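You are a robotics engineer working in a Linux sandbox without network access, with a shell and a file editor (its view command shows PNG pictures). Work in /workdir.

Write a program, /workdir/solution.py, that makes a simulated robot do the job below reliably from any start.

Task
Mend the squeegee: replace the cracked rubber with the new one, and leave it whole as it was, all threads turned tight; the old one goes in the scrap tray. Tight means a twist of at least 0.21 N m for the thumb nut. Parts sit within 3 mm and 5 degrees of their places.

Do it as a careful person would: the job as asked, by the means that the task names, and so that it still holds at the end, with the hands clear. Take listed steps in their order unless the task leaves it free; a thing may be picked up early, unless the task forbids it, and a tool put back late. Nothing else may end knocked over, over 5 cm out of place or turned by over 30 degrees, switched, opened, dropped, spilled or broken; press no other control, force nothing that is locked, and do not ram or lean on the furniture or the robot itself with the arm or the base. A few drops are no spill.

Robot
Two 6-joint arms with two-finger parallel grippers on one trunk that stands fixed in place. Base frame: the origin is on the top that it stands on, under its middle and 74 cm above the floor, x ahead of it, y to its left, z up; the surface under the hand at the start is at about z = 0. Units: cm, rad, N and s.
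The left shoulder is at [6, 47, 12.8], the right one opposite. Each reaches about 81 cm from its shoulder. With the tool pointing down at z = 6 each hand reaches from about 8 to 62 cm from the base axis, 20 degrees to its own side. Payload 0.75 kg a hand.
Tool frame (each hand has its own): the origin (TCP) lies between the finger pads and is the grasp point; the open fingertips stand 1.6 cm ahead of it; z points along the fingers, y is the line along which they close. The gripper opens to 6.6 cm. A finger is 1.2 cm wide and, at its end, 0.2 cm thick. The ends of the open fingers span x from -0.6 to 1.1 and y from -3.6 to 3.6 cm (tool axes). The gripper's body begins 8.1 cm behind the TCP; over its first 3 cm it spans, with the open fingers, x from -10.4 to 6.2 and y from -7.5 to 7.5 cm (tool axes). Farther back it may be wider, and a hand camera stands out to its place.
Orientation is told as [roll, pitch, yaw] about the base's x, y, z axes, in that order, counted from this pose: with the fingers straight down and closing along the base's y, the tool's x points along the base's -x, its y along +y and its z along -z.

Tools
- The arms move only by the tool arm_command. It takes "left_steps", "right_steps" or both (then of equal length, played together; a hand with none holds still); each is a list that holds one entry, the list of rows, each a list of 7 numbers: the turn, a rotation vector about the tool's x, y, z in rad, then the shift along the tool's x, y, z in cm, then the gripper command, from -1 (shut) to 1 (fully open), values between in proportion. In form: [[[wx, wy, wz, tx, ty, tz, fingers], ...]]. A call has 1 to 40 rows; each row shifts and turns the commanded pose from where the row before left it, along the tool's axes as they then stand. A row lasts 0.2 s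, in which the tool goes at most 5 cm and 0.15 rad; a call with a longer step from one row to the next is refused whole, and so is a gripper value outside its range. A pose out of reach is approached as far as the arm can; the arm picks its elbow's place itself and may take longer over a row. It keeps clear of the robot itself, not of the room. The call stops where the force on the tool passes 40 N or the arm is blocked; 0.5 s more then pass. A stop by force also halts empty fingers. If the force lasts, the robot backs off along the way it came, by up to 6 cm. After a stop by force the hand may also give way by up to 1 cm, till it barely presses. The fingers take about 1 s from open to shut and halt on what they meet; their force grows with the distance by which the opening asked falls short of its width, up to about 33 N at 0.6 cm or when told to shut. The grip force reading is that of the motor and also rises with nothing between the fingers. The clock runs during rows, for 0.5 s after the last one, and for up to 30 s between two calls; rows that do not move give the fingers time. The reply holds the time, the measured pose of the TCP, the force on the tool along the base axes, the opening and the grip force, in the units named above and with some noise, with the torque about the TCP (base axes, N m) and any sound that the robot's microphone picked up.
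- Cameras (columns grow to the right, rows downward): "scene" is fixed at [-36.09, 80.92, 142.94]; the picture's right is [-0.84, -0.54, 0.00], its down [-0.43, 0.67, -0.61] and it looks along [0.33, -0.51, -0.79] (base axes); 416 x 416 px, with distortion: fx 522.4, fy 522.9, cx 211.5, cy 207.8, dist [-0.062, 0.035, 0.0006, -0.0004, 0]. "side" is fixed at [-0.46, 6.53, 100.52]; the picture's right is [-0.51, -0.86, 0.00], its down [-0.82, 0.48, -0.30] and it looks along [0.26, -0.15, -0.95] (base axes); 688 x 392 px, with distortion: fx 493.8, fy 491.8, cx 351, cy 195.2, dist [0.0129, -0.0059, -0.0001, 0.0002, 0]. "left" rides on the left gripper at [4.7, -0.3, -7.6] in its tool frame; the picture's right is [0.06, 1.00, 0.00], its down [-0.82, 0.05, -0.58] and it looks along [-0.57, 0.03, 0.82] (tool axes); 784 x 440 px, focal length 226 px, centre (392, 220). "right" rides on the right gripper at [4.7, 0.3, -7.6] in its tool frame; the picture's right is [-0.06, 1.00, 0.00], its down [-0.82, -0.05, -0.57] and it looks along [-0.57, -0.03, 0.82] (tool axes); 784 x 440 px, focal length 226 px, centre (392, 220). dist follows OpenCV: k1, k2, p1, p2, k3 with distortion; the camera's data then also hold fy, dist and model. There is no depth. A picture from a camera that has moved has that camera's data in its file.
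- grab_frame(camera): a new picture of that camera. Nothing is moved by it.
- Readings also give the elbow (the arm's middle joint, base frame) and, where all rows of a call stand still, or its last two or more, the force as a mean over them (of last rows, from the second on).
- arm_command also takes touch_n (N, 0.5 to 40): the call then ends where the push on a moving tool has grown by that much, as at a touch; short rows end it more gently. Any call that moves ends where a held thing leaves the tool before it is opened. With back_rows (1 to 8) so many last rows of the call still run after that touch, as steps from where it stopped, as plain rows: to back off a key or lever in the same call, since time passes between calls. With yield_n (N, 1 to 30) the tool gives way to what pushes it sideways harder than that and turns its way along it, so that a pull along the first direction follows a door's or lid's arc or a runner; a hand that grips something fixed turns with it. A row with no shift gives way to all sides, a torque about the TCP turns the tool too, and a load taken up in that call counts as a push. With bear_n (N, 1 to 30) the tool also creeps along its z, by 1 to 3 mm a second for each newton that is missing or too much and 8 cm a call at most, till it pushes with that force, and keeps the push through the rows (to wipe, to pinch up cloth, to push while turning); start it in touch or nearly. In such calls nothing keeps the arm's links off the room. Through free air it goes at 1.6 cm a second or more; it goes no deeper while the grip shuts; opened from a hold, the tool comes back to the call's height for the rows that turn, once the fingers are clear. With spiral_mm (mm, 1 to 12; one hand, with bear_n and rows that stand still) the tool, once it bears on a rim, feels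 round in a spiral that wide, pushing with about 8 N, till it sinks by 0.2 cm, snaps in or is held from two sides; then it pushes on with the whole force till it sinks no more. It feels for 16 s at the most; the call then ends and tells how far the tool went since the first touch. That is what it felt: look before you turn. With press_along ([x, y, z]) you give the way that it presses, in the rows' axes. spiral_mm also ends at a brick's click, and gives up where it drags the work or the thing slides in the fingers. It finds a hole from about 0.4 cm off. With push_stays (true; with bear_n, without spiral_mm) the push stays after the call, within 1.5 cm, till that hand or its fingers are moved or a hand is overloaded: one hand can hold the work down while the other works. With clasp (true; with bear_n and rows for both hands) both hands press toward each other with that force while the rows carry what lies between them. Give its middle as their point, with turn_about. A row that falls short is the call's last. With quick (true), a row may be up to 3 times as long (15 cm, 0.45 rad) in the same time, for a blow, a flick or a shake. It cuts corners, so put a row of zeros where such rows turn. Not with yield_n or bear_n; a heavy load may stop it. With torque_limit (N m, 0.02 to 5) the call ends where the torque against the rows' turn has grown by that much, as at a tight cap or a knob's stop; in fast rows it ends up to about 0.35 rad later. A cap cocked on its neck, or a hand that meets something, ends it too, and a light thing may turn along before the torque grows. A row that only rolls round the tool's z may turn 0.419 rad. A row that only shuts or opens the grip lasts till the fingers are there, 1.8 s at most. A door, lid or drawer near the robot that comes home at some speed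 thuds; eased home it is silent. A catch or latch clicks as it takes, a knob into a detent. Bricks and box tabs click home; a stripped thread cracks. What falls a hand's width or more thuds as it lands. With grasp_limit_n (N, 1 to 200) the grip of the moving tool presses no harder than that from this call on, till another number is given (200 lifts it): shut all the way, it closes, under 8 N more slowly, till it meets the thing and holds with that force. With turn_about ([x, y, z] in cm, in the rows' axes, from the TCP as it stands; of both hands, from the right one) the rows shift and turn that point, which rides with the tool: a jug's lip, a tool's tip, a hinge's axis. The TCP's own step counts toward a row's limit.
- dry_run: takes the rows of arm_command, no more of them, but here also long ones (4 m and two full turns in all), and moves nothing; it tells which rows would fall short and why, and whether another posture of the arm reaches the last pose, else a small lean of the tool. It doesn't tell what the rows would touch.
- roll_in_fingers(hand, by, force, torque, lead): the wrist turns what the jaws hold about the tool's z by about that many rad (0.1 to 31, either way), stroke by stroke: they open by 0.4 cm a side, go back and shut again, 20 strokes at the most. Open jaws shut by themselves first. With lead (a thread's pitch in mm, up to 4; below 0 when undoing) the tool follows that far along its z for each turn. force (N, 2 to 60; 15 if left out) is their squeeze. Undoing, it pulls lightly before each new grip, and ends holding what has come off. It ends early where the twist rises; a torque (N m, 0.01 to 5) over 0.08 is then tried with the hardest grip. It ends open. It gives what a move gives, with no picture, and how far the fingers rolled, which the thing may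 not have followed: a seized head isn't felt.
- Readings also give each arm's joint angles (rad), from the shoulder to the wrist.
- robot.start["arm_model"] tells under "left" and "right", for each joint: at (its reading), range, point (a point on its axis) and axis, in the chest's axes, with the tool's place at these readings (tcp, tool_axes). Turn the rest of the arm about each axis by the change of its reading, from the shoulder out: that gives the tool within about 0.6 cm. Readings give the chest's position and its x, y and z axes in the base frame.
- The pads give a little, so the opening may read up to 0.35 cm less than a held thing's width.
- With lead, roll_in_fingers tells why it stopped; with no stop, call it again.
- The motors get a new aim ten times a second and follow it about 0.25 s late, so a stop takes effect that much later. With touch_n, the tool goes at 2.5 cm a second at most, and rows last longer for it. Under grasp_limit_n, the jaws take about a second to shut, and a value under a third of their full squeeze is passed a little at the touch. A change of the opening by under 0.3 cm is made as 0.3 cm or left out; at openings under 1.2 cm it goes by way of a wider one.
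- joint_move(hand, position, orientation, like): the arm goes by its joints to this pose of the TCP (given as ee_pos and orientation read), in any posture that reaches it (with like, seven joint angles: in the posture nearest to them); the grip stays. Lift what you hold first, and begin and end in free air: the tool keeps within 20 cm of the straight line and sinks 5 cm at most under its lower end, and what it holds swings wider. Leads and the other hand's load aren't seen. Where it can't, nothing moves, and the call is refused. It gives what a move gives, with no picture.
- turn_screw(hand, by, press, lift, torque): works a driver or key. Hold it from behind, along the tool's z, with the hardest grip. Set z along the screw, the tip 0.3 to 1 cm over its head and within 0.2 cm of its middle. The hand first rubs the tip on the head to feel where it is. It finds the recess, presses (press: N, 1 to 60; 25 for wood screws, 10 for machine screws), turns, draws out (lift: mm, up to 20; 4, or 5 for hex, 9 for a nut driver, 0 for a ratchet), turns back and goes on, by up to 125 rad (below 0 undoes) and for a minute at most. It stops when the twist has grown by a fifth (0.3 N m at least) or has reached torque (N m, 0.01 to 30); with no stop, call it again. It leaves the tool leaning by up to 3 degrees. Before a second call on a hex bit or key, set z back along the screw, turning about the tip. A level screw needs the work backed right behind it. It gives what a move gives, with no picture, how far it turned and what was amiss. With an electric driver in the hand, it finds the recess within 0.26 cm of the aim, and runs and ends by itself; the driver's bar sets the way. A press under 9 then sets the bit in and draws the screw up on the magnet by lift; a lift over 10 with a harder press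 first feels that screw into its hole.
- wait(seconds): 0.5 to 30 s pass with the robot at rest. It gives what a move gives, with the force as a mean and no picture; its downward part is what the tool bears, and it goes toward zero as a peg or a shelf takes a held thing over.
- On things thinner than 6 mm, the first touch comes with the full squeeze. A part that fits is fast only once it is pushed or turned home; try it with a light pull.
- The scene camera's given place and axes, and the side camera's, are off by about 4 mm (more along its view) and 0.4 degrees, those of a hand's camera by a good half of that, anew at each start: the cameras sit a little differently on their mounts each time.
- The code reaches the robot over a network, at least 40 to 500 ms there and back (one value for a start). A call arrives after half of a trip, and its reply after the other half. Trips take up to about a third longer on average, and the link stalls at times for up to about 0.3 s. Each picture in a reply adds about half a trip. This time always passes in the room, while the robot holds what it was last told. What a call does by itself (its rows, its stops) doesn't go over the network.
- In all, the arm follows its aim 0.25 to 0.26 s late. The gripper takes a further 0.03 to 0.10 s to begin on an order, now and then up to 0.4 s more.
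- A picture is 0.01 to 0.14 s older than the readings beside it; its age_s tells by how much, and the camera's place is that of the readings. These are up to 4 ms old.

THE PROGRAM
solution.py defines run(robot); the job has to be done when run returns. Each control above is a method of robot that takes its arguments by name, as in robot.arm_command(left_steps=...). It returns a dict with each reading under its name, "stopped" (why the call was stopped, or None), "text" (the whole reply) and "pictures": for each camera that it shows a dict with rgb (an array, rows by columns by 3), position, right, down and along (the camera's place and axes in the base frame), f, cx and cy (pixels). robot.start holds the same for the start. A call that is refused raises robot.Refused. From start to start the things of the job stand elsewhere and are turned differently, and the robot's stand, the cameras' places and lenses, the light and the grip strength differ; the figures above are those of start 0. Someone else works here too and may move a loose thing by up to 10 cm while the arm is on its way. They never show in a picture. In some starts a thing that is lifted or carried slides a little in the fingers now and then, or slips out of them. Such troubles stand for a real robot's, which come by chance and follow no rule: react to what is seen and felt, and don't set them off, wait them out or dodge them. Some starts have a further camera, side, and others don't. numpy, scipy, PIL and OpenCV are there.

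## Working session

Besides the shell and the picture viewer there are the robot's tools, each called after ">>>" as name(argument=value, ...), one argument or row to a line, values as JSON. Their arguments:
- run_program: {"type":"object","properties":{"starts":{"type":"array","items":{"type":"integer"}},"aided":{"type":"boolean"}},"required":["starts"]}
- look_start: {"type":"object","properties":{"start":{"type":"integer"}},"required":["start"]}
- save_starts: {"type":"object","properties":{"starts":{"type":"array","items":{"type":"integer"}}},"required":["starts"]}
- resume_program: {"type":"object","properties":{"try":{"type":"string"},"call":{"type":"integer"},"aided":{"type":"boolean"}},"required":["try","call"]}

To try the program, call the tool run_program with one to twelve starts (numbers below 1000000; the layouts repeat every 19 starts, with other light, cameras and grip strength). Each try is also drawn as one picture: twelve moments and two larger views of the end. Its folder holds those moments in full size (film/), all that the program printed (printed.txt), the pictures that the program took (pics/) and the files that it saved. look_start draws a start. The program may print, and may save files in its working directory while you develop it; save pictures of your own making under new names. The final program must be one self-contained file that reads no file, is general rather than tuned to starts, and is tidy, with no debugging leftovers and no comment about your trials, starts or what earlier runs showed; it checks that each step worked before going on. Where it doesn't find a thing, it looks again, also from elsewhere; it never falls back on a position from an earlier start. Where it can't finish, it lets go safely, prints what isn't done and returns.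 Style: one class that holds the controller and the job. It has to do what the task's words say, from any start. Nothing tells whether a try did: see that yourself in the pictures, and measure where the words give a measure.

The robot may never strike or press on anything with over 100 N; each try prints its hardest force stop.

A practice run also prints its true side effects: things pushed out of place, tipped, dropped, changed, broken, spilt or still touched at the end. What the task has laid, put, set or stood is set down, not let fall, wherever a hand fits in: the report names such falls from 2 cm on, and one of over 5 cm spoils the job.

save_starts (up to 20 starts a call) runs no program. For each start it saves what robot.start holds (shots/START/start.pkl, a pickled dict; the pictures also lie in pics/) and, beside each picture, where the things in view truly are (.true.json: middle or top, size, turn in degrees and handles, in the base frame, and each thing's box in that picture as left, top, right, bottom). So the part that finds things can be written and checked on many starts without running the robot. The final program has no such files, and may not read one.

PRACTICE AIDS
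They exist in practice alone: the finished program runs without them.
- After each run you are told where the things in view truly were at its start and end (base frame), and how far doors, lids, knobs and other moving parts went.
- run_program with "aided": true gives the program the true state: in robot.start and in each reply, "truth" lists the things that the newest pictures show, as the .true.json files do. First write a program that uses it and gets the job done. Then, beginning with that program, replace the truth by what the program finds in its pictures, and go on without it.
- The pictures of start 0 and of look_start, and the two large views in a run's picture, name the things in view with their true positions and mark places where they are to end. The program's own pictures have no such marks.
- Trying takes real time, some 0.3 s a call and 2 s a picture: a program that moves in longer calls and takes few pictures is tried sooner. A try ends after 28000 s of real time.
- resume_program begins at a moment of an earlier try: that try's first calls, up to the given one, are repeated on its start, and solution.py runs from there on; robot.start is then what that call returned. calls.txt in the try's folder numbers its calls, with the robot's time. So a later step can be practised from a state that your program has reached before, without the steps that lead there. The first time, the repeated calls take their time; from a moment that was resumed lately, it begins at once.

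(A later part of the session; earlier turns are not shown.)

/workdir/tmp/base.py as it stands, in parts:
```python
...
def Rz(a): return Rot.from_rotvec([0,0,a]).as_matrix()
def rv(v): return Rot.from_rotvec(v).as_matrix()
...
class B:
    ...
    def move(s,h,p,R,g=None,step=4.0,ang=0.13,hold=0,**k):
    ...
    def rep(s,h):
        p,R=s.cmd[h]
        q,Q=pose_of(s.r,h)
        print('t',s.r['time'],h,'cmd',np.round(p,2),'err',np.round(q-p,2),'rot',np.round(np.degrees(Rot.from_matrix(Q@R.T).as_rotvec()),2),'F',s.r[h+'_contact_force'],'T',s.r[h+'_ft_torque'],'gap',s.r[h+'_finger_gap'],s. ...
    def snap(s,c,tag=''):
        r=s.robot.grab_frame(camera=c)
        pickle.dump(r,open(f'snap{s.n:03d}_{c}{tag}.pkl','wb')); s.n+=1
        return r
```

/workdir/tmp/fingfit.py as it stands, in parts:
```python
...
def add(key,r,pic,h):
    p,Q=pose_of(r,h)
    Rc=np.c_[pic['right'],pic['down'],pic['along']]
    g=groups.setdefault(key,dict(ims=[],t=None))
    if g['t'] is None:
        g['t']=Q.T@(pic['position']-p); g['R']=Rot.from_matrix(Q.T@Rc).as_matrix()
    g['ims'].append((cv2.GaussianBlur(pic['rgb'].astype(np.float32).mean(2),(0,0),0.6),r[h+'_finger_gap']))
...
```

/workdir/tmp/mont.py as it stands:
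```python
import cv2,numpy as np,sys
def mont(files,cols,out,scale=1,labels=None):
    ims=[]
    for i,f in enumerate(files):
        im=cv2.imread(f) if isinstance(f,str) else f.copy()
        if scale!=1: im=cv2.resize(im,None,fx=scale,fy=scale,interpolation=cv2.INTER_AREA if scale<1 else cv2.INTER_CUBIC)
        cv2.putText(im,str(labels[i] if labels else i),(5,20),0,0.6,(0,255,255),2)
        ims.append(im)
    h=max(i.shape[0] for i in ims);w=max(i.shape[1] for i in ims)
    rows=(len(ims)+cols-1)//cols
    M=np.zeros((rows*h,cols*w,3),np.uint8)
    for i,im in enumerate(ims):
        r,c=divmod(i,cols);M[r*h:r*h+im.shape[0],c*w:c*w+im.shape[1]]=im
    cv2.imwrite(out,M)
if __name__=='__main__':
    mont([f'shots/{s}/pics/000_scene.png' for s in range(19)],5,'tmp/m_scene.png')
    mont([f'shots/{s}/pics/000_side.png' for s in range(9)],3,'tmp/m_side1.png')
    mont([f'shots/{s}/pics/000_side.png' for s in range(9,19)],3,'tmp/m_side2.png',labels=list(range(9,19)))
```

View /workdir/tmp/m1.png

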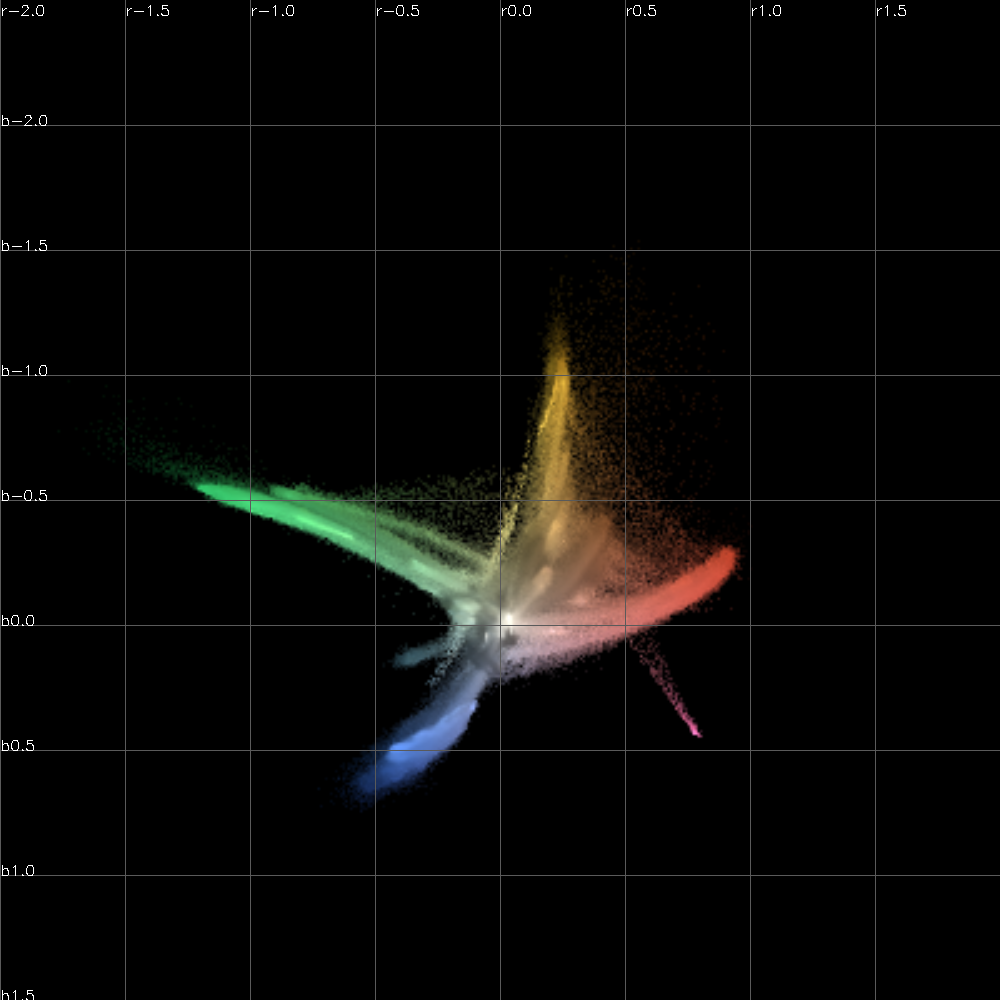

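```bash
mkdir -p /workdir/src; cd /workdir; cat > src/a_head.py <<'E'
"""Mend the squeegee: swap its cracked rubber for the new one and turn the thumb nuts tight.

Lengths are in cm, angles in rad. Poses are 4x4 matrices. A part's frame lies in the middle of its
underside with x along its length; the handle's lies under the middle between its two studs.
"""
from types import SimpleNamespace as Record

import cv2
import numpy as np
from scipy.ndimage import map_coordinates
from scipy.spatial.transform import Rotation

E
cat > src/b_geom.py <<'E'

# ---------------------------------------------------------------- poses

def frame(position=(0.0, 0.0, 0.0), rotation=np.eye(3)):
    pose = np.eye(4)
    pose[:3, :3], pose[:3, 3] = rotation, position
    return pose


def twist(step):
    """The pose for a shift (first three numbers) and a rotation vector (last three)."""
    return frame(step[:3], Rotation.from_rotvec(step[3:]).as_matrix())


def untwist(pose):
    return np.r_[pose[:3, 3], Rotation.from_matrix(pose[:3, :3]).as_rotvec()]


def flat(x=0.0, y=0.0, z=0.0, yaw=0.0):
    return twist(np.array([x, y, z, 0.0, 0.0, yaw]))


def inverse(pose):
    return frame(-pose[:3, :3].T @ pose[:3, 3], pose[:3, :3].T)


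def carry(pose, points):
    return np.asarray(points, float) @ pose[:3, :3].T + pose[:3, 3]


def yaw_of(pose):
    return np.arctan2(pose[1, 0], pose[0, 0])


def wrap(angle, period=2 * np.pi):
    return (angle + period / 2) % period - period / 2


def unit(vectors):
    return vectors / (np.linalg.norm(vectors, axis=-1, keepdims=True) + 1e-12)

E
cat > src/c_shapes.py <<'E'

# ---------------------------------------------------------------- shapes of the parts

LENGTH = 18.0
STUD_X, STUD_RADIUS, STUD_TOP = 5.0, 0.3, 4.3
PLATE_TOP, PLATE_FRONT, RIDGE_FRONT, RIDGE_BACK, RIDGE_TOP, RIDGE_ROUND = 0.9, -1.57, 3.4, 8.03, 2.9, 0.3
RUBBER_WIDTH, RUBBER_THICK, RUBBER_HOLE_Y = 5.5, 0.9, 1.4
STRIP_WIDTH, STRIP_THICK = 2.5, 0.8
NUT_RADIUS, NUT_HEIGHT = 1.37, 1.5
HOLE_RADIUS = 0.4
TRAY_LENGTH, TRAY_WIDTH, TRAY_HEIGHT, TRAY_FLOOR = 23.0, 12.0, 2.5, 0.4
UP = np.array([0.0, 0.0, 1.0])

# Paints as stretches (from, to, width) in the plane of log(R/G) and log(B/G).
PAINTS = {
    "grey": ((0.02, -0.03), (-0.05, 0.04), 0.07),
    "green": ((-0.38, -0.22), (-1.40, -0.62), 0.12),
    "red": ((0.48, 0.00), (0.95, -0.25), 0.09),
    "brown": ((0.22, -0.17), (0.48, -0.45), 0.09),
    "brass": ((0.15, -0.62), (0.25, -1.30), 0.12),
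    "blue": ((-0.16, 0.33), (-0.55, 0.68), 0.10),
}
PAINT_NAMES = list(PAINTS)


def rim(points, along, face, other, paint, radius=0.0, hole=False):
    """Samples of an edge between two faces; a rounded edge lies `radius` outside them."""
    count = len(points)
    return dict(point=points, along=np.broadcast_to(along, (count, 3)), face=np.broadcast_to(face, (count, 3)),
                other=np.broadcast_to(other, (count, 3)), radius=np.full(count, radius),
                paint=np.full(count, PAINT_NAMES.index(paint)), hole=np.full(count, hole))


def block(low, high, paint, radius=0.0):
    """A box with its twelve edges."""
    low, high, axes = np.array(low, float), np.array(high, float), np.eye(3)
    ends, rims = (low + radius, high - radius), []
    for a, b, c in ((0, 1, 2), (1, 2, 0), (2, 0, 1)):
        span = ends[1][a] - ends[0][a]
        steps = np.linspace(0.15, span - 0.15, max(2, int(span / 0.3)))
        for i in (0, 1):
            for j in (0, 1):
                corner = axes[a] * ends[0][a] + axes[b] * ends[i][b] + axes[c] * ends[j][c]
                rims.append(rim(corner + steps[:, None] * axes[a], axes[a],
                                axes[b] * (2 * i - 1), axes[c] * (2 * j - 1), paint, radius))
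    shave = radius * 0.3
    return Record(normals=np.r_[axes, -axes], offsets=np.r_[high, -low] - shave, paint=paint, rims=rims)


def circle(count):
    angles = np.arange(count) * 2 * np.pi / count
    return np.c_[np.cos(angles), np.sin(angles), np.zeros(count)]


def peg(x, y, radius, bottom, top, paint, count):
    """An upright cylinder with its top edge and its two flanks."""
    out, sides = circle(count), circle(12)
    axis = np.c_[np.full(6, x), np.full(6, y), np.linspace(bottom + 0.2, top - 0.15, 6)]
    rims = [rim(out * radius + (x, y, top), np.cross(UP, out), UP, out, paint),
            rim(axis, UP, np.zeros(3), np.zeros(3), paint, radius),
            rim(axis, -UP, np.zeros(3), np.zeros(3), paint, radius)]
    return Record(normals=np.r_[sides, [UP, -UP]], paint=paint, rims=rims,
                  offsets=np.r_[sides @ (x, y, 0.0) + radius, top, -bottom])


def shape(solids, holes=()):
    """Solids and the round holes (x, y, z, paint) in their tops, with all edge samples in one table."""
    out = circle(20)
    rims = [edge for solid in solids for edge in solid.rims]
    rims += [rim(out * HOLE_RADIUS + hole[:3], np.cross(UP, out), UP, -out, hole[3], hole=True) for hole in holes]
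    return Record(solids=solids, edges={key: np.concatenate([edge[key] for edge in rims]) for key in rims[0]})


def bar(width, thick, hole_y, paint):
    return shape([block((-LENGTH / 2, -width / 2, 0), (LENGTH / 2, width / 2, thick), paint)],
                 [(x, hole_y, thick, paint) for x in (-STUD_X, STUD_X)])


def make_shapes():
    nut = shape([peg(0, 0, NUT_RADIUS, 0, NUT_HEIGHT, "brass", 48)], [(0, 0, NUT_HEIGHT, "brass")])
    return {
        "handle": shape([block((-LENGTH / 2, PLATE_FRONT, 0), (LENGTH / 2, RIDGE_BACK - 0.3, PLATE_TOP), "brown"),
                         block((-LENGTH / 2, RIDGE_FRONT, 0), (LENGTH / 2, RIDGE_BACK, RIDGE_TOP), "brown", RIDGE_ROUND)]
                        + [peg(x, 0, STUD_RADIUS, PLATE_TOP, STUD_TOP, "grey", 16) for x in (-STUD_X, STUD_X)]),
        "old": bar(RUBBER_WIDTH, RUBBER_THICK, RUBBER_HOLE_Y, "red"),
        "new": bar(RUBBER_WIDTH, RUBBER_THICK, RUBBER_HOLE_Y, "green"),
        "strip": bar(STRIP_WIDTH, STRIP_THICK, 0.0, "grey"),
        "nut0": nut,
        "nut1": nut,
        "tray": shape([block((-TRAY_LENGTH / 2, -TRAY_WIDTH / 2, 0), (TRAY_LENGTH / 2, TRAY_WIDTH / 2, TRAY_HEIGHT),
                             "blue", 0.2)]),
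    }

E
cat > src/d_vision.py <<'E'

# ---------------------------------------------------------------- pictures

# Outline of a finger, y counted from its pad: along the back, across the tip, along the far side.
FINGER = np.array([[1.382, 1.608, -1.5], [0.778, 0.024, 1.723], [-0.207, -0.007, 1.627], [-1.919, 0.474, -3.0]])
KNUCKLE = np.array([[2.80, 0.3, -4.85], [2.80, 9.0, -4.85], [0.0, 9.0, -6.0], [-2.5, 0.5, -4.5]])


def camera_pose(picture):
    axes = np.column_stack([picture["right"], picture["down"], picture["along"]])
    return frame(picture["position"], Rotation.from_matrix(axes).as_matrix())


def project(view, points):
    """Pixels of points given in the camera's frame."""
    x, y = (points[..., :2] / np.maximum(points[..., 2:], 0.05)).transpose(-1, *range(points.ndim - 1))
    k1, k2, p1, p2, k3 = view.dist
    r2 = np.minimum(x * x + y * y, 1.5)
    scale = 1 + r2 * (k1 + r2 * (k2 + r2 * k3))
    return np.stack([view.fx * (x * scale + 2 * p1 * x * y + p2 * (r2 + 2 * x * x)) + view.cx,
                     view.fy * (y * scale + 2 * p2 * x * y + p1 * (r2 + 2 * y * y)) + view.cy], -1)


def sample(image, pixels):
    """The image at any array of pixels; zero outside it."""
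    grid = pixels.reshape(-1, pixels.shape[-2], 2).astype(np.float32)
    values = cv2.remap(image, grid[..., 0], grid[..., 1], cv2.INTER_LINEAR)
    return values.reshape(pixels.shape[:-1] + image.shape[2:])


def make_view(picture):
    """A picture with its lens and, for each paint, how likely each pixel is to show it."""
    rgb = picture["rgb"].astype(np.float32)
    view = Record(rgb=cv2.GaussianBlur(rgb, (0, 0), 0.6), clear=np.ones(rgb.shape[:2], np.float32),
                  fx=picture["f"], fy=picture.get("fy", picture["f"]), cx=picture["cx"] - 0.5, cy=picture["cy"] - 0.5,
                  dist=picture.get("dist", np.zeros(5)), pose=camera_pose(picture))
    logs = np.log(cv2.GaussianBlur(rgb, (0, 0), 0.8) + 8)
    chroma = logs[..., [0, 2]] - logs[..., 1:2]
    top = np.stack(np.meshgrid(np.arange(0.0, 60), np.arange(-50.0, 50), [0.0]), -1)[:, :, 0]
    on_top = project(view, carry(inverse(view.pose), top))
    tints = sample(chroma, on_top)[sample(view.rgb, on_top).mean(-1) > 70]
    tints = tints[np.linalg.norm(tints, axis=-1) < 0.25]
    if len(tints) > 20:
        chroma -= np.median(tints, axis=0)
    likely = []
    for start, end, width in PAINTS.values():
        start, span = np.float32(start), np.float32(end) - np.float32(start)
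        share = np.clip((chroma - start) @ span / (span @ span), 0, 1)
        likely.append(np.exp(-((chroma - start - share[..., None] * span) ** 2).sum(-1) / (2 * width ** 2)))
    view.paint = np.array(likely) / (np.sum(likely, axis=0) + np.float32(0.01))
    view.light = logs.mean(-1)
    return view


def finger_points(points, gap, side):
    return (points + (0, gap / 2, 0)) * (1, side, 1)


def mask_fingers(view, mount, gap):
    """Mark what the hand's own fingers hide."""
    wedge = np.array([FINGER[1] + 2 * (FINGER[0] - FINGER[1]), FINGER[1], FINGER[2], KNUCKLE[3]])
    for side in (1, -1):
        for outline in (wedge, KNUCKLE):
            pixels = project(view, carry(inverse(mount), finger_points(outline, gap, side)))
            cv2.fillPoly(view.clear, [pixels.round().astype(np.int32)], 0.0)
    view.clear[int(view.clear.shape[0] * 0.85):] = 0
    view.clear = cv2.erode(view.clear, np.ones((3, 3), np.uint8))


def peak(strength, score, steps):
    """Per row: the step of best score, refined by the strength round it, and that score."""
    rows = np.arange(len(score))[:, None]
    best = np.clip(score.argmax(1), 3, len(steps) - 4)[:, None] + np.arange(-3, 4)
    weight = np.maximum(strength[rows, best], 0) ** 2 + 1e-9
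    return (weight * steps[best]).sum(1) / weight.sum(1), score.max(1)


def fit_mount(shots, mount):
    """Where the camera really sits on the hand, from the fingers' outlines in (view, gap) shots."""
    spread, offset = np.array([0.25] * 3 + [0.004] * 3), np.zeros(6)
    lines = [(view, finger_points(FINGER[i] + np.linspace(*span)[:, None] * (FINGER[i + 1] - FINGER[i]), gap, side), side)
             for view, gap in shots for side in (1, -1)
             for i, span in enumerate(((0.1, 0.97, 25), (0.2, 0.8, 8), (0.03, 0.9, 25)))]

    def pixels(step):
        back = inverse(frame(mount[:3, 3] + step[:3], mount[:3, :3] @ twist(step)[:3, :3]))
        return [project(view, carry(back, points)) for view, points, _ in lines]

    for reach in (24, 16, 8, 4, 3):
        steps, targets, normals, good = np.arange(-reach, reach + 0.1, 0.5), [], [], []
        for (view, _, side), at in zip(lines, pixels(offset)):
            normal = unit(at[-1] - at[0])[::-1] * (-side, side)
            bright = sample(view.rgb, at[:, None] + steps[:, None] * normal).mean(-1)
            rise = np.gradient(bright, axis=1)
            shift, score = peak(rise, rise / (bright + 20) * (bright < 170), steps)
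            targets.append(at + shift[:, None] * normal)
            normals.append(np.broadcast_to(normal, at.shape))
            good.append(score > 0.04)
        targets, normals, good = map(np.concatenate, (targets, normals, good))

        def misses(step):
            return ((targets - np.concatenate(pixels(step))) * normals).sum(1)

        for scale in (reach / 2, reach / 4, reach / 8, reach / 8):
            miss = misses(offset)
            slope = np.column_stack([(miss - misses(offset + 1e-5 * axis)) / 1e-5 for axis in np.eye(6)])
            weight = good / (1 + (miss / scale) ** 2) ** 2 / 0.4 ** 2
            offset = offset + np.linalg.solve(slope.T @ (slope * weight[:, None]) + np.diag(spread ** -2),
                                              slope.T @ (weight * miss) - offset / spread ** 2)
    return frame(mount[:3, 3] + offset[:3], mount[:3, :3] @ twist(offset)[:3, :3]), np.mean(good & (abs(miss) < 0.8))


# ---------------------------------------------------------------- fitting shapes to a picture

def lineage(bodies, name):
    return [] if name is None else [name] + lineage(bodies, bodies[name].parent)


def placed(bodies, name):
    """A body's pose in the base frame."""
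    body = bodies[name]
    return body.pose if body.parent is None else placed(bodies, body.parent) @ body.pose


def cast(seen, rays):
    """Depth and paint of the first solid on each ray from the camera; the bare top counts as grey."""
    depth, paint = np.full(len(rays), np.inf), np.zeros(len(rays), int)
    for solids, pose in seen:
        origin, local = inverse(pose)[:3, 3], rays @ pose[:3, :3]
        for solid in solids:
            rate = local @ solid.normals.T
            reach = (solid.offsets - solid.normals @ origin) / np.where(abs(rate) < 1e-9, 1e-9, rate)
            enter, leave = np.where(rate < 0, reach, 0).max(1), np.where(rate >= 0, reach, np.inf).min(1)
            hit = (enter < leave) & (enter < depth)
            depth[hit], paint[hit] = enter[hit], PAINT_NAMES.index(solid.paint)
    return depth, paint


def outline(view, bodies):
    """The edge samples that the camera should see, in its frame, with the paints inside and outside."""
    back = inverse(placed(bodies, "camera"))
    poses = {name: back @ placed(bodies, name) for name, body in bodies.items() if body.shape}
    tables = []
    for name, pose in poses.items():
        edges = bodies[name].shape.edges
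        point = carry(pose, edges["point"])
        along, face, other = (edges[key] @ pose[:3, :3].T for key in ("along", "face", "other"))
        facing, flank = (face * point).sum(1), ~edges["face"].any(1)
        out = unit(np.cross(along, point))
        out *= np.where(edges["hole"], -1, np.where(flank | ((out * (face + other)).sum(1) > 0), 1, -1))[:, None]
        out[edges["hole"]] *= np.sign((out * other).sum(1))[edges["hole"], None]
        keep = np.where(edges["hole"], facing < 0, flank | (facing * (other * point).sum(1) < 0)) & (point[:, 2] > 2)
        tables.append((np.full(keep.sum(), name), (point + out * edges["radius"][:, None])[keep], along[keep],
                       out[keep], edges["paint"][keep], edges["hole"][keep]))
    owner, point, along, out, inside, hole = (np.concatenate(column) for column in zip(*tables))
    pixel = project(view, point)
    normal = unit(project(view, point + 0.01 * along) - pixel)[:, ::-1] * (1, -1)
    normal *= np.sign(((project(view, point + 0.01 * out) - pixel) * normal).sum(1))[:, None]
    solids, step = [(bodies[name].shape.solids, pose) for name, pose in poses.items()], out * point[:, 2:] / view.fx
    distance = np.linalg.norm(point, axis=1)
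    near, inner = cast(solids, unit(point - 1.5 * step))
    far, outside = cast(solids, unit(point + 1.5 * step))
    keep = (np.minimum(near, far) > distance - np.where(hole, 0.4, 0.9)) & (inner == inside)
    keep &= hole | (outside != inside) | ((far == np.inf) & (inside == 0))
    keep &= sample(view.clear, pixel[:, None] + np.array([[-2.5], [0.0], [2.5]]) * normal[:, None]).min(1) > 0.99
    return Record(owner=owner[keep], point=point[keep], pixel=pixel[keep], normal=normal[keep],
                  inside=inside[keep], outside=outside[keep], hole=hole[keep])


def find_edges(view, edges, reach):
    """How far along its normal each expected edge lies in the picture, and how clearly it shows."""
    steps = np.arange(-reach - 3, reach + 3.1, 0.5)
    pixels = edges.pixel[:, None] + steps[:, None] * edges.normal[:, None]
    paints, rows = np.array([sample(paint, pixels) for paint in view.paint]), np.arange(len(pixels))
    own, light = paints[edges.inside, rows], sample(view.light, pixels)
    kernel = np.float32([[1, 1, 1, 1, 0, 0, 0, -1, -1, -1, -1]]) / 4
    darker = cv2.filter2D(light, -1, kernel, borderType=cv2.BORDER_REPLICATE)
    fading = cv2.filter2D(own, -1, kernel, borderType=cv2.BORDER_REPLICATE)
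    rising = -cv2.filter2D(paints[edges.outside, rows], -1, kernel, borderType=cv2.BORDER_REPLICATE)
    change = np.where((edges.inside == edges.outside)[:, None], np.minimum(2 * abs(darker), 0.6), (fading + rising) / 2)
    change = np.where(edges.hole[:, None], np.maximum(np.minimum(1.5 * darker, 1), fading), change)
    strength = np.linalg.norm(np.gradient(sample(view.rgb, pixels), axis=1), axis=-1)
    clear = cv2.erode(sample(view.clear, pixels), np.ones((1, 7), np.uint8)) > 0.99
    score = change * strength / (strength + 8) * clear * (abs(steps) <= reach) * (1 - 0.4 * (steps / reach) ** 2)
    return peak(strength, score, steps)


def fit_scene(view, bodies, reaches):
    """Move the bodies that have a spread till their outlines meet the picture's edges.

    Gives, for each body with a shape, how many of its edge samples were expected and how many were met.
    """
    free = [name for name, body in bodies.items() if body.spread is not None]
    before = {name: bodies[name].pose for name in free}
    stiffness = np.zeros((6 * len(free), 6 * len(free)))
    for i, name in enumerate(free):
        spread = np.asarray(bodies[name].spread, float)
        stiffness[6 * i:6 * i + 6, 6 * i:6 * i + 6] = np.linalg.inv(spread if spread.ndim == 2 else np.diag(spread ** 2))
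    moving_camera = lineage(bodies, "camera")
    for reach in reaches:
        edges = outline(view, bodies)
        if len(edges.point) == 0:
            return Record(expected={}, met={}, spread={}, edges=edges)
        shift, score = find_edges(view, edges, reach)
        pull = np.column_stack([((project(view, edges.point + 1e-4 * axis) - edges.pixel) * edges.normal).sum(1) / 1e-4
                                for axis in np.eye(3)])
        back, slopes = inverse(placed(bodies, "camera")), []
        for name in free:
            pose = back @ placed(bodies, name)
            riders = [owner for owner in bodies if name in lineage(bodies, owner)]
            sign = np.isin(edges.owner, riders).astype(float) - (name in moving_camera)
            lever = np.cross(edges.point - pose[:3, 3], pull)
            slopes.append(sign[:, None] * np.c_[pull @ pose[:3, :3], lever @ pose[:3, :3]])
        slope = np.hstack(slopes)
        strayed = np.concatenate([untwist(inverse(before[name]) @ bodies[name].pose) for name in free])
        trust, step = np.clip(score * 3 - 0.2, 0, 1) / 0.7 ** 2, np.zeros(len(strayed))
        for scale in np.geomspace(reach, max(0.8, reach / 4), 5):
            weight = trust / (1 + ((shift - slope @ step) / scale) ** 2) ** 2 / max(1.0, scale) ** 2
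            firmness = slope.T @ (slope * weight[:, None]) + stiffness
            step = np.linalg.solve(firmness, slope.T @ (weight * shift) - stiffness @ strayed)
        for i, name in enumerate(free):
            bodies[name].pose = bodies[name].pose @ twist(step[6 * i:6 * i + 6])
    edges.miss = shift - slope @ step
    edges.met = (trust > 0.3) & (abs(edges.miss) < 1.2)
    doubt = np.linalg.inv(firmness)
    names = [name for name, body in bodies.items() if body.shape]
    return Record(expected={name: int(np.sum(edges.owner == name)) for name in names},
                  met={name: int(np.sum(edges.met[edges.owner == name])) for name in names},
                  spread={name: doubt[6 * i:6 * i + 6, 6 * i:6 * i + 6] for i, name in enumerate(free)}, edges=edges)


# ---------------------------------------------------------------- searching the top

CELL = 0.5
TOP_LOW, TOP_SIZE = np.array([-15.0, -70.0]), (180, 280)


def from_above(views, paint, height):
    """Evidence for (+) or against (-) a paint at that height over each cell of the top."""
    cells = np.stack(np.meshgrid(*map(np.arange, TOP_SIZE), indexing="ij"), -1) * CELL + TOP_LOW
    points, total, count = np.dstack([cells, np.full(TOP_SIZE, height)]), 0.0, 0.0
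    for view in views:
        local = carry(inverse(view.pose), points)
        pixels = project(view, local)
        shown = sample(view.clear * (view.light > 3.9), pixels) * (local[..., 2] > 0.3 * np.linalg.norm(local, axis=-1))
        total = total + shown * (2 * sample(view.paint[PAINT_NAMES.index(paint)], pixels) - 1)
        count = count + shown
    return (total / np.maximum(count, 1)).astype(np.float32)


def search(views, patches, near=None, within=np.inf, turn=np.pi, taken=()):
    """The flat pose at which the patches (paint, height, x0, x1, y0, y1) best explain the views, and its score.

    A patch counts for its own paint inside it and against that paint in a border round it.
    """
    half = int(max(np.abs([patch[2:] for patch in patches]).max() * 1.25 + 2, 4) / CELL)
    x, y = np.meshgrid(*[np.arange(-half, half + 1) * CELL] * 2, indexing="ij")
    maps = [from_above(views, *patch[:2]) for patch in patches]
    cells = np.stack(np.meshgrid(*map(np.arange, TOP_SIZE), indexing="ij"), -1) * CELL + TOP_LOW
    centre = np.zeros(2) if near is None else near[:2, 3]
    allowed = np.linalg.norm(cells - centre, axis=-1) <= within
    for spot, radius in taken:
        allowed &= np.linalg.norm(cells - spot[:2], axis=-1) > radius
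    best = (-np.inf, None)
    for yaw in np.arange(-turn, turn + 0.01, np.pi / 45) + (0 if near is None else yaw_of(near)):
        u, v = x * np.cos(yaw) + y * np.sin(yaw), y * np.cos(yaw) - x * np.sin(yaw)
        score, area = 0.0, 0.0
        for evidence, (_, _, x0, x1, y0, y1) in zip(maps, patches):
            outside = np.maximum(np.maximum(x0 - u, u - x1), np.maximum(y0 - v, v - y1))
            inner = np.clip(0.5 - outside / CELL, 0, 1).astype(np.float32)
            border = ((outside > 0.6) & (outside < 2.0)).astype(np.float32)
            score = (score + cv2.filter2D(np.where(evidence > 0, evidence, 0.5 * evidence), -1, inner)
                     - cv2.filter2D(np.maximum(evidence, 0), -1, border))
            area += inner.sum()
        score = np.where(allowed, score / area, -np.inf)
        cell = np.unravel_index(score.argmax(), TOP_SIZE)
        if score[cell] > best[0]:
            best = (score[cell], flat(*cells[cell], yaw=yaw))
    return best[1], best[0]

E
cat > tmp/lib.py <<'E'
import glob,pickle,sys,json,time
for _f in sorted(glob.glob('/workdir/src/[a-d]_*.py')): exec(compile(open(_f).read(),_f,'exec'))
sys.path.insert(0,'/workdir/tmp')
from mont import mont
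np.set_printoptions(precision=3,suppress=True,linewidth=200)
DOWN=np.diag([-1.,1,-1])
def reading(r,h): return frame(r[h+'_ee_pos'],Rotation.from_euler('xyz',r[h+'_orientation']).as_matrix()@DOWN)
def draw(view,fit,S=2,crop=None):
    im=cv2.resize(np.clip(view.rgb,0,255).astype(np.uint8)[...,::-1],None,fx=S,fy=S,interpolation=cv2.INTER_CUBIC)
    m=cv2.resize(view.clear,None,fx=S,fy=S)<.5
    im[m]=im[m]*np.array([1,.7,.7])+np.array([0,0,0])
    e=fit.edges
    for i,p in enumerate(e.pixel):
        ok=getattr(e,'met',np.zeros(len(e.pixel),bool))[i]
        cv2.circle(im,(int((p[0]+.5)*S*16-8),int((p[1]+.5)*S*16-8)),16,(255,255,0) if ok else (255,0,255),-1,cv2.LINE_AA,4)
    if crop: im=im[crop[1]*S:crop[3]*S,crop[0]*S:crop[2]*S]
    return im
def body(shape,pose,spread,parent=None): return Record(shape=shape,pose=pose,spread=spread,parent=parent)
E
cat > tmp/t1.py <<'E'
exec(open('/workdir/tmp/lib.py').read())
SH=make_shapes()
d=pickle.load(open('shots/0/start.pkl','rb'))
h='right'
v0=make_view(d['pictures'][h]); m0=inverse(reading(d,h))@v0.pose
t=time.time(); mount,q=fit_mount([(v0,d[h+'_finger_gap'])],m0); print(mount[:3,3],m0[:3,3],q,time.time()-t)
SQ=[('red',1.8,-9,9,-4.15,-1.25),('brown',2.2,-9,9,1.25,8.0)]
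ims=[]
for f in sorted(glob.glob('runs/002_start0/snap*.pkl'))[:6]:
    r=pickle.load(open(f,'rb')); t=time.time()
    v=make_view(r['pictures'][h]); tool=v.pose@inverse(m0); v.pose=tool@mount
    mask_fingers(v,mount,6.6); t1=time.time()
    true=flat(25.7,-6.45,0,np.radians(-112))
    P,sc=search([v],SQ,true,6,0.3); t2=time.time()
    tool=true@inverse(P)@tool
    B={'tool':body(None,tool,[1.5]*3+[.08]*3),'camera':body(None,mount,None,'tool'),'handle':body(SH['handle'],true,None),
       'old':body(SH['old'],flat(0,-1.4,.9),[.05,.05,.001,.001,.001,.01],'handle'),'strip':body(SH['strip'],flat(0,0,1.8),[.05,.05,.001,.001,.001,.01],'handle'),
       'nut0':body(SH['nut0'],flat(-5,0,2.6),None,'handle'),'nut1':body(SH['nut0'],flat(5,0,2.6),None,'handle')}
    fit=fit_scene(v,B,(16,12,8,5,3,2,2))
    print(sc,untwist(P),fit.expected,fit.met,round(t1-t,2),round(t2-t1,2),round(time.time()-t2,2))
    e=untwist(inverse(v.pose@inverse(mount))@B['tool'].pose); print('   err',e[:3],np.degrees(e[3:]),untwist(B['old'].pose),untwist(B['strip'].pose))
    ims.append(draw(v,fit,2,(170,0,570,270)))
mont(ims,2,'tmp/m1.png')
E
python3 tmp/t1.py
```

```text
[ 4.768  0.425 -7.639] [ 4.635  0.377 -7.565] 1.0 0.0361638069152832
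0.66738766 [26.    -8.5    0.    -0.    -0.    -1.906] {'handle': 133, 'old': 45, 'strip': 110, 'nut0': 55, 'nut1': 58} {'handle': 113, 'old': 27, 'strip': 110, 'nut0': 48, 'nut1': 52} 0.05 0.14 0.06
   err [ 1.201  1.112 -0.338] [-1.771 -4.037  2.327] [ 0.016 -1.309  0.9   -0.    -0.    -0.004] [ 0.012  0.074  1.8   -0.    -0.     0.001]
0.5861178 [26.    -8.5    0.    -0.    -0.    -1.906] {'handle': 92, 'old': 37, 'strip': 113, 'nut0': 54, 'nut1': 53} {'handle': 77, 'old': 32, 'strip': 111, 'nut0': 48, 'nut1': 51} 0.05 0.13 0.06
   err [ 1.286  0.593 -0.255] [-3.332 -2.951  2.278] [-0.03  -1.299  0.9    0.     0.    -0.   ] [-0.017  0.165  1.8    0.     0.     0.001]
0.50746363 [26.    -8.5    0.    -0.    -0.    -1.906] {'handle': 72, 'old': 33, 'strip': 108, 'nut0': 50, 'nut1': 39} {'handle': 67, 'old': 21, 'strip': 61, 'nut0': 44, 'nut1': 35} 0.04 0.13 0.05
   err [ 1.135  0.635 -0.235] [-3.296 -3.257  2.234] [-0.004 -1.279  0.9    0.     0.     0.001] [-0.018  0.254  1.8   -0.     0.     0.003]
0.58183575 [26.    -8.5    0.    -0.    -0.    -1.906] {'handle': 89, 'old': 60, 'strip': 79, 'nut0': 52, 'nut1': 74} {'handle': 70, 'old': 31, 'strip': 74, 'nut0': 50, 'nut1': 61} 0.05 0.13 0.05
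   err [-0.514  1.313 -0.139] [ 3.266 -3.088  2.416] [ 0.077 -1.234  0.9    0.    -0.     0.001] [ 0.01   0.077  1.8    0.    -0.     0.003]
0.49673176 [26.    -8.5    0.    -0.    -0.    -1.906] {'handle': 82, 'old': 46, 'strip': 75, 'nut0': 52, 'nut1': 51} {'handle': 65, 'old': 14, 'strip': 67, 'nut0': 51, 'nut1': 47} 0.05 0.13 0.05
   err [-0.486  1.265 -0.104] [ 3.919 -3.764  2.05 ] [ 0.067 -1.329  0.9    0.    -0.    -0.014] [-0.002  0.095  1.8   -0.     0.     0.005]
0.17820299 [26.5   -8.     0.    -0.    -0.    -1.906] {'handle': 56, 'old': 36, 'strip': 29, 'nut0': 53, 'nut1': 0} {'handle': 40, 'old': 28, 'strip': 20, 'nut0': 43, 'nut1': 0} 0.04 0.13 0.05
   err [-0.491  1.068 -0.514] [ 1.83  -2.996  1.784] [-0.009 -1.375  0.9    0.    -0.     0.004] [-0.019 -0.001  1.8    0.     0.     0.004]
```

View /workdir/tmp/m1.png

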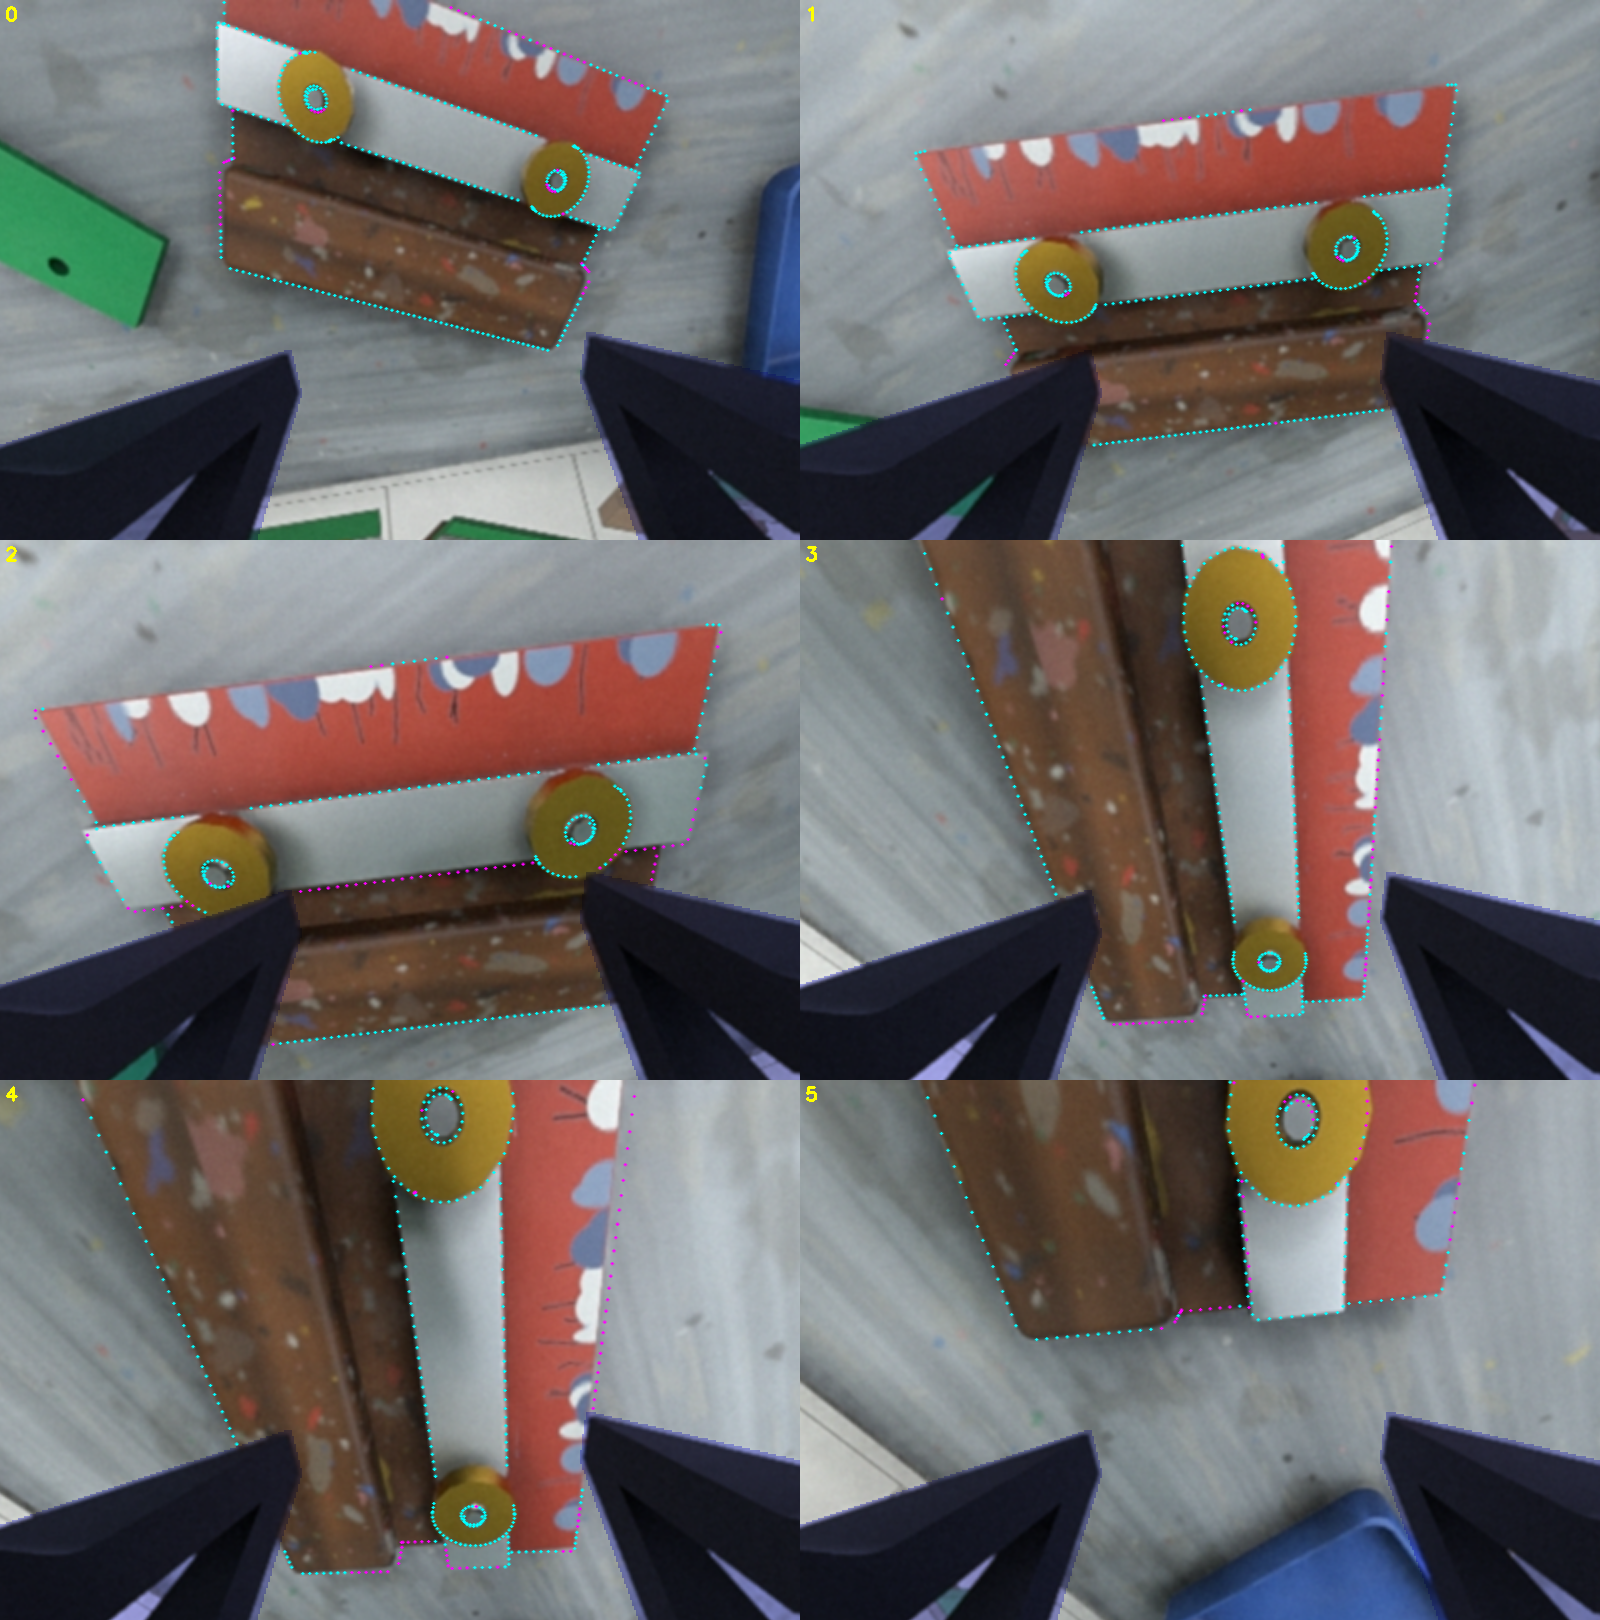

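```bash
cd /workdir; sed -i "s/print('t',s.r\['time'\]/s.log.append((h,p,R,{k:v for k,v in s.r.items() if k not in('text','pictures','truth')})); pickle.dump(s.log,open('log.pkl','wb'))\n        if s.verbose: print('t',s.r['time']/; s/        s.n=0/        s.n=0; s.log=[]; s.verbose=False/" tmp/base.py; sed -i "s/pickle.dump(r,open(f'snap/r['reading']=s.r; pickle.dump(r,open(f'snap/" tmp/base.py
cat tmp/base.py > solution.py; cat >> solution.py <<'E'

def run(robot):
    b=B(robot)
    rng=np.random.default_rng(1)
    T={t['name']:t for t in robot.start['truth']}
    c=np.array(T['clamp strip']['centre']); c[2]=0
    b.move('left',[25,40,26],DOWN)
    h='right'
    b.move(h,c+[0,0,18],DOWN)
    for i,yaw in enumerate(np.r_[np.linspace(0,-3.0,7),np.linspace(-2.7,1.5,12)]):
        z=rng.uniform(8,15); tilt=rng.normal(0,.15,2)
        R=Rz(yaw)@rv([tilt[0],tilt[1],0])@DOWN
        p=c+[0,0,z]+Rz(yaw)@[rng.uniform(-3,2),rng.uniform(-3,3),0]
        b.move(h,p,R,hold=2); b.snap(h)
    R=Rz(-0.4)@DOWN
    p=c+[0,0,9]
    b.move(h,p,R,hold=2); b.snap(h)
    for ax in range(3):
        for d in [.25]*8+[-.25]*16+[.25]*8:
            p=p+np.eye(3)[ax]*d
            b.move(h,p,R)
        b.snap(h)
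    for w in range(10):
        b.r=robot.wait(seconds=1); b.rep(h)
    b.snap(h)
E
```

```text
(no output)
```

>>> run_program(
  starts=[0,12],
  aided=true,
)

```text
start 0: the program ran to its end; ended at 177 s after 152 calls; force stops 0; side effects: none; picture: runs/004_start0/film.png
truly, at the start (base frame, cm): squeegee handle middle [28.7, -7.6, 2.2], turned -112.0 degrees; new rubber middle [24.9, -29.3, 0.5], turned -131.0 degrees; clamp strip middle [25.7, -6.5, 2.2], turned -112.0 degrees; thumb nut middle [27.5, -1.8, 3.3], turned -112.0 degrees; thumb nut middle [23.8, -11.1, 3.3], turned -112.0 degrees; cracked rubber middle [24.4, -5.9, 1.4], turned -112.0 degrees; scrap top [32.6, 21.9, 0.4], turned -79.0 degrees; scrap tray middle [32.6, 21.9, 1.3], turned -79.0 degrees; squeegee leaflet middle [54.8, -5.0, 13.3], turned -85.0 degrees
truly, at the end (base frame, cm): squeegee handle middle [28.7, -7.6, 2.2], turned -112.0 degrees; new rubber middle [24.9, -29.3, 0.5], turned -131.0 degrees; clamp strip middle [25.7, -6.5, 2.2], turned -112.0 degrees; thumb nut middle [27.5, -1.8, 3.3], turned -112.0 degrees; thumb nut middle [23.8, -11.1, 3.3], turned -112.0 degrees; cracked rubber middle [24.4, -5.9, 1.4], turned -112.0 degrees; scrap top [32.6, 21.9, 0.4], turned -79.0 degrees; squeegee leaflet middle [54.8, -5.0, 13.3], turned -85.0 degrees; scrap tray middle [32.6, 21.9, 1.3], turned -79.0 degrees

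start 12: the program ran to its end; ended at 150 s after 152 calls; force stops 0; side effects: none; picture: runs/004_start12/film.png
truly, at the start (base frame, cm): squeegee handle middle [35.6, -19.6, 2.2], turned -125.0 degrees; new rubber middle [22.5, -41.4, 0.5], turned -58.0 degrees; clamp strip middle [32.9, -17.8, 2.2], turned -125.0 degrees; thumb nut middle [35.8, -13.7, 3.3], turned -125.0 degrees; thumb nut middle [30.1, -21.9, 3.3], turned -125.0 degrees; cracked rubber middle [31.8, -17.0, 1.4], turned -125.0 degrees; scrap top [29.3, 21.7, 0.4], turned -102.0 degrees; scrap tray middle [29.3, 21.7, 1.3], turned -102.0 degrees; squeegee leaflet middle [61.6, -18.9, 13.3], turned -82.0 degrees
truly, at the end (base frame, cm): squeegee handle middle [35.6, -19.6, 2.2], turned -125.0 degrees; new rubber middle [22.5, -41.4, 0.5], turned -58.0 degrees; clamp strip middle [32.9, -17.8, 2.2], turned -125.0 degrees; thumb nut middle [35.8, -13.7, 3.3], turned -125.0 degrees; thumb nut middle [30.1, -21.9, 3.3], turned -125.0 degrees; cracked rubber middle [31.8, -17.0, 1.4], turned -125.0 degrees; scrap top [29.3, 21.7, 0.4], turned -102.0 degrees; squeegee leaflet middle [61.6, -18.9, 13.3], turned -82.0 degrees; scrap tray middle [29.3, 21.7, 1.3], turned -102.0 degrees
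```

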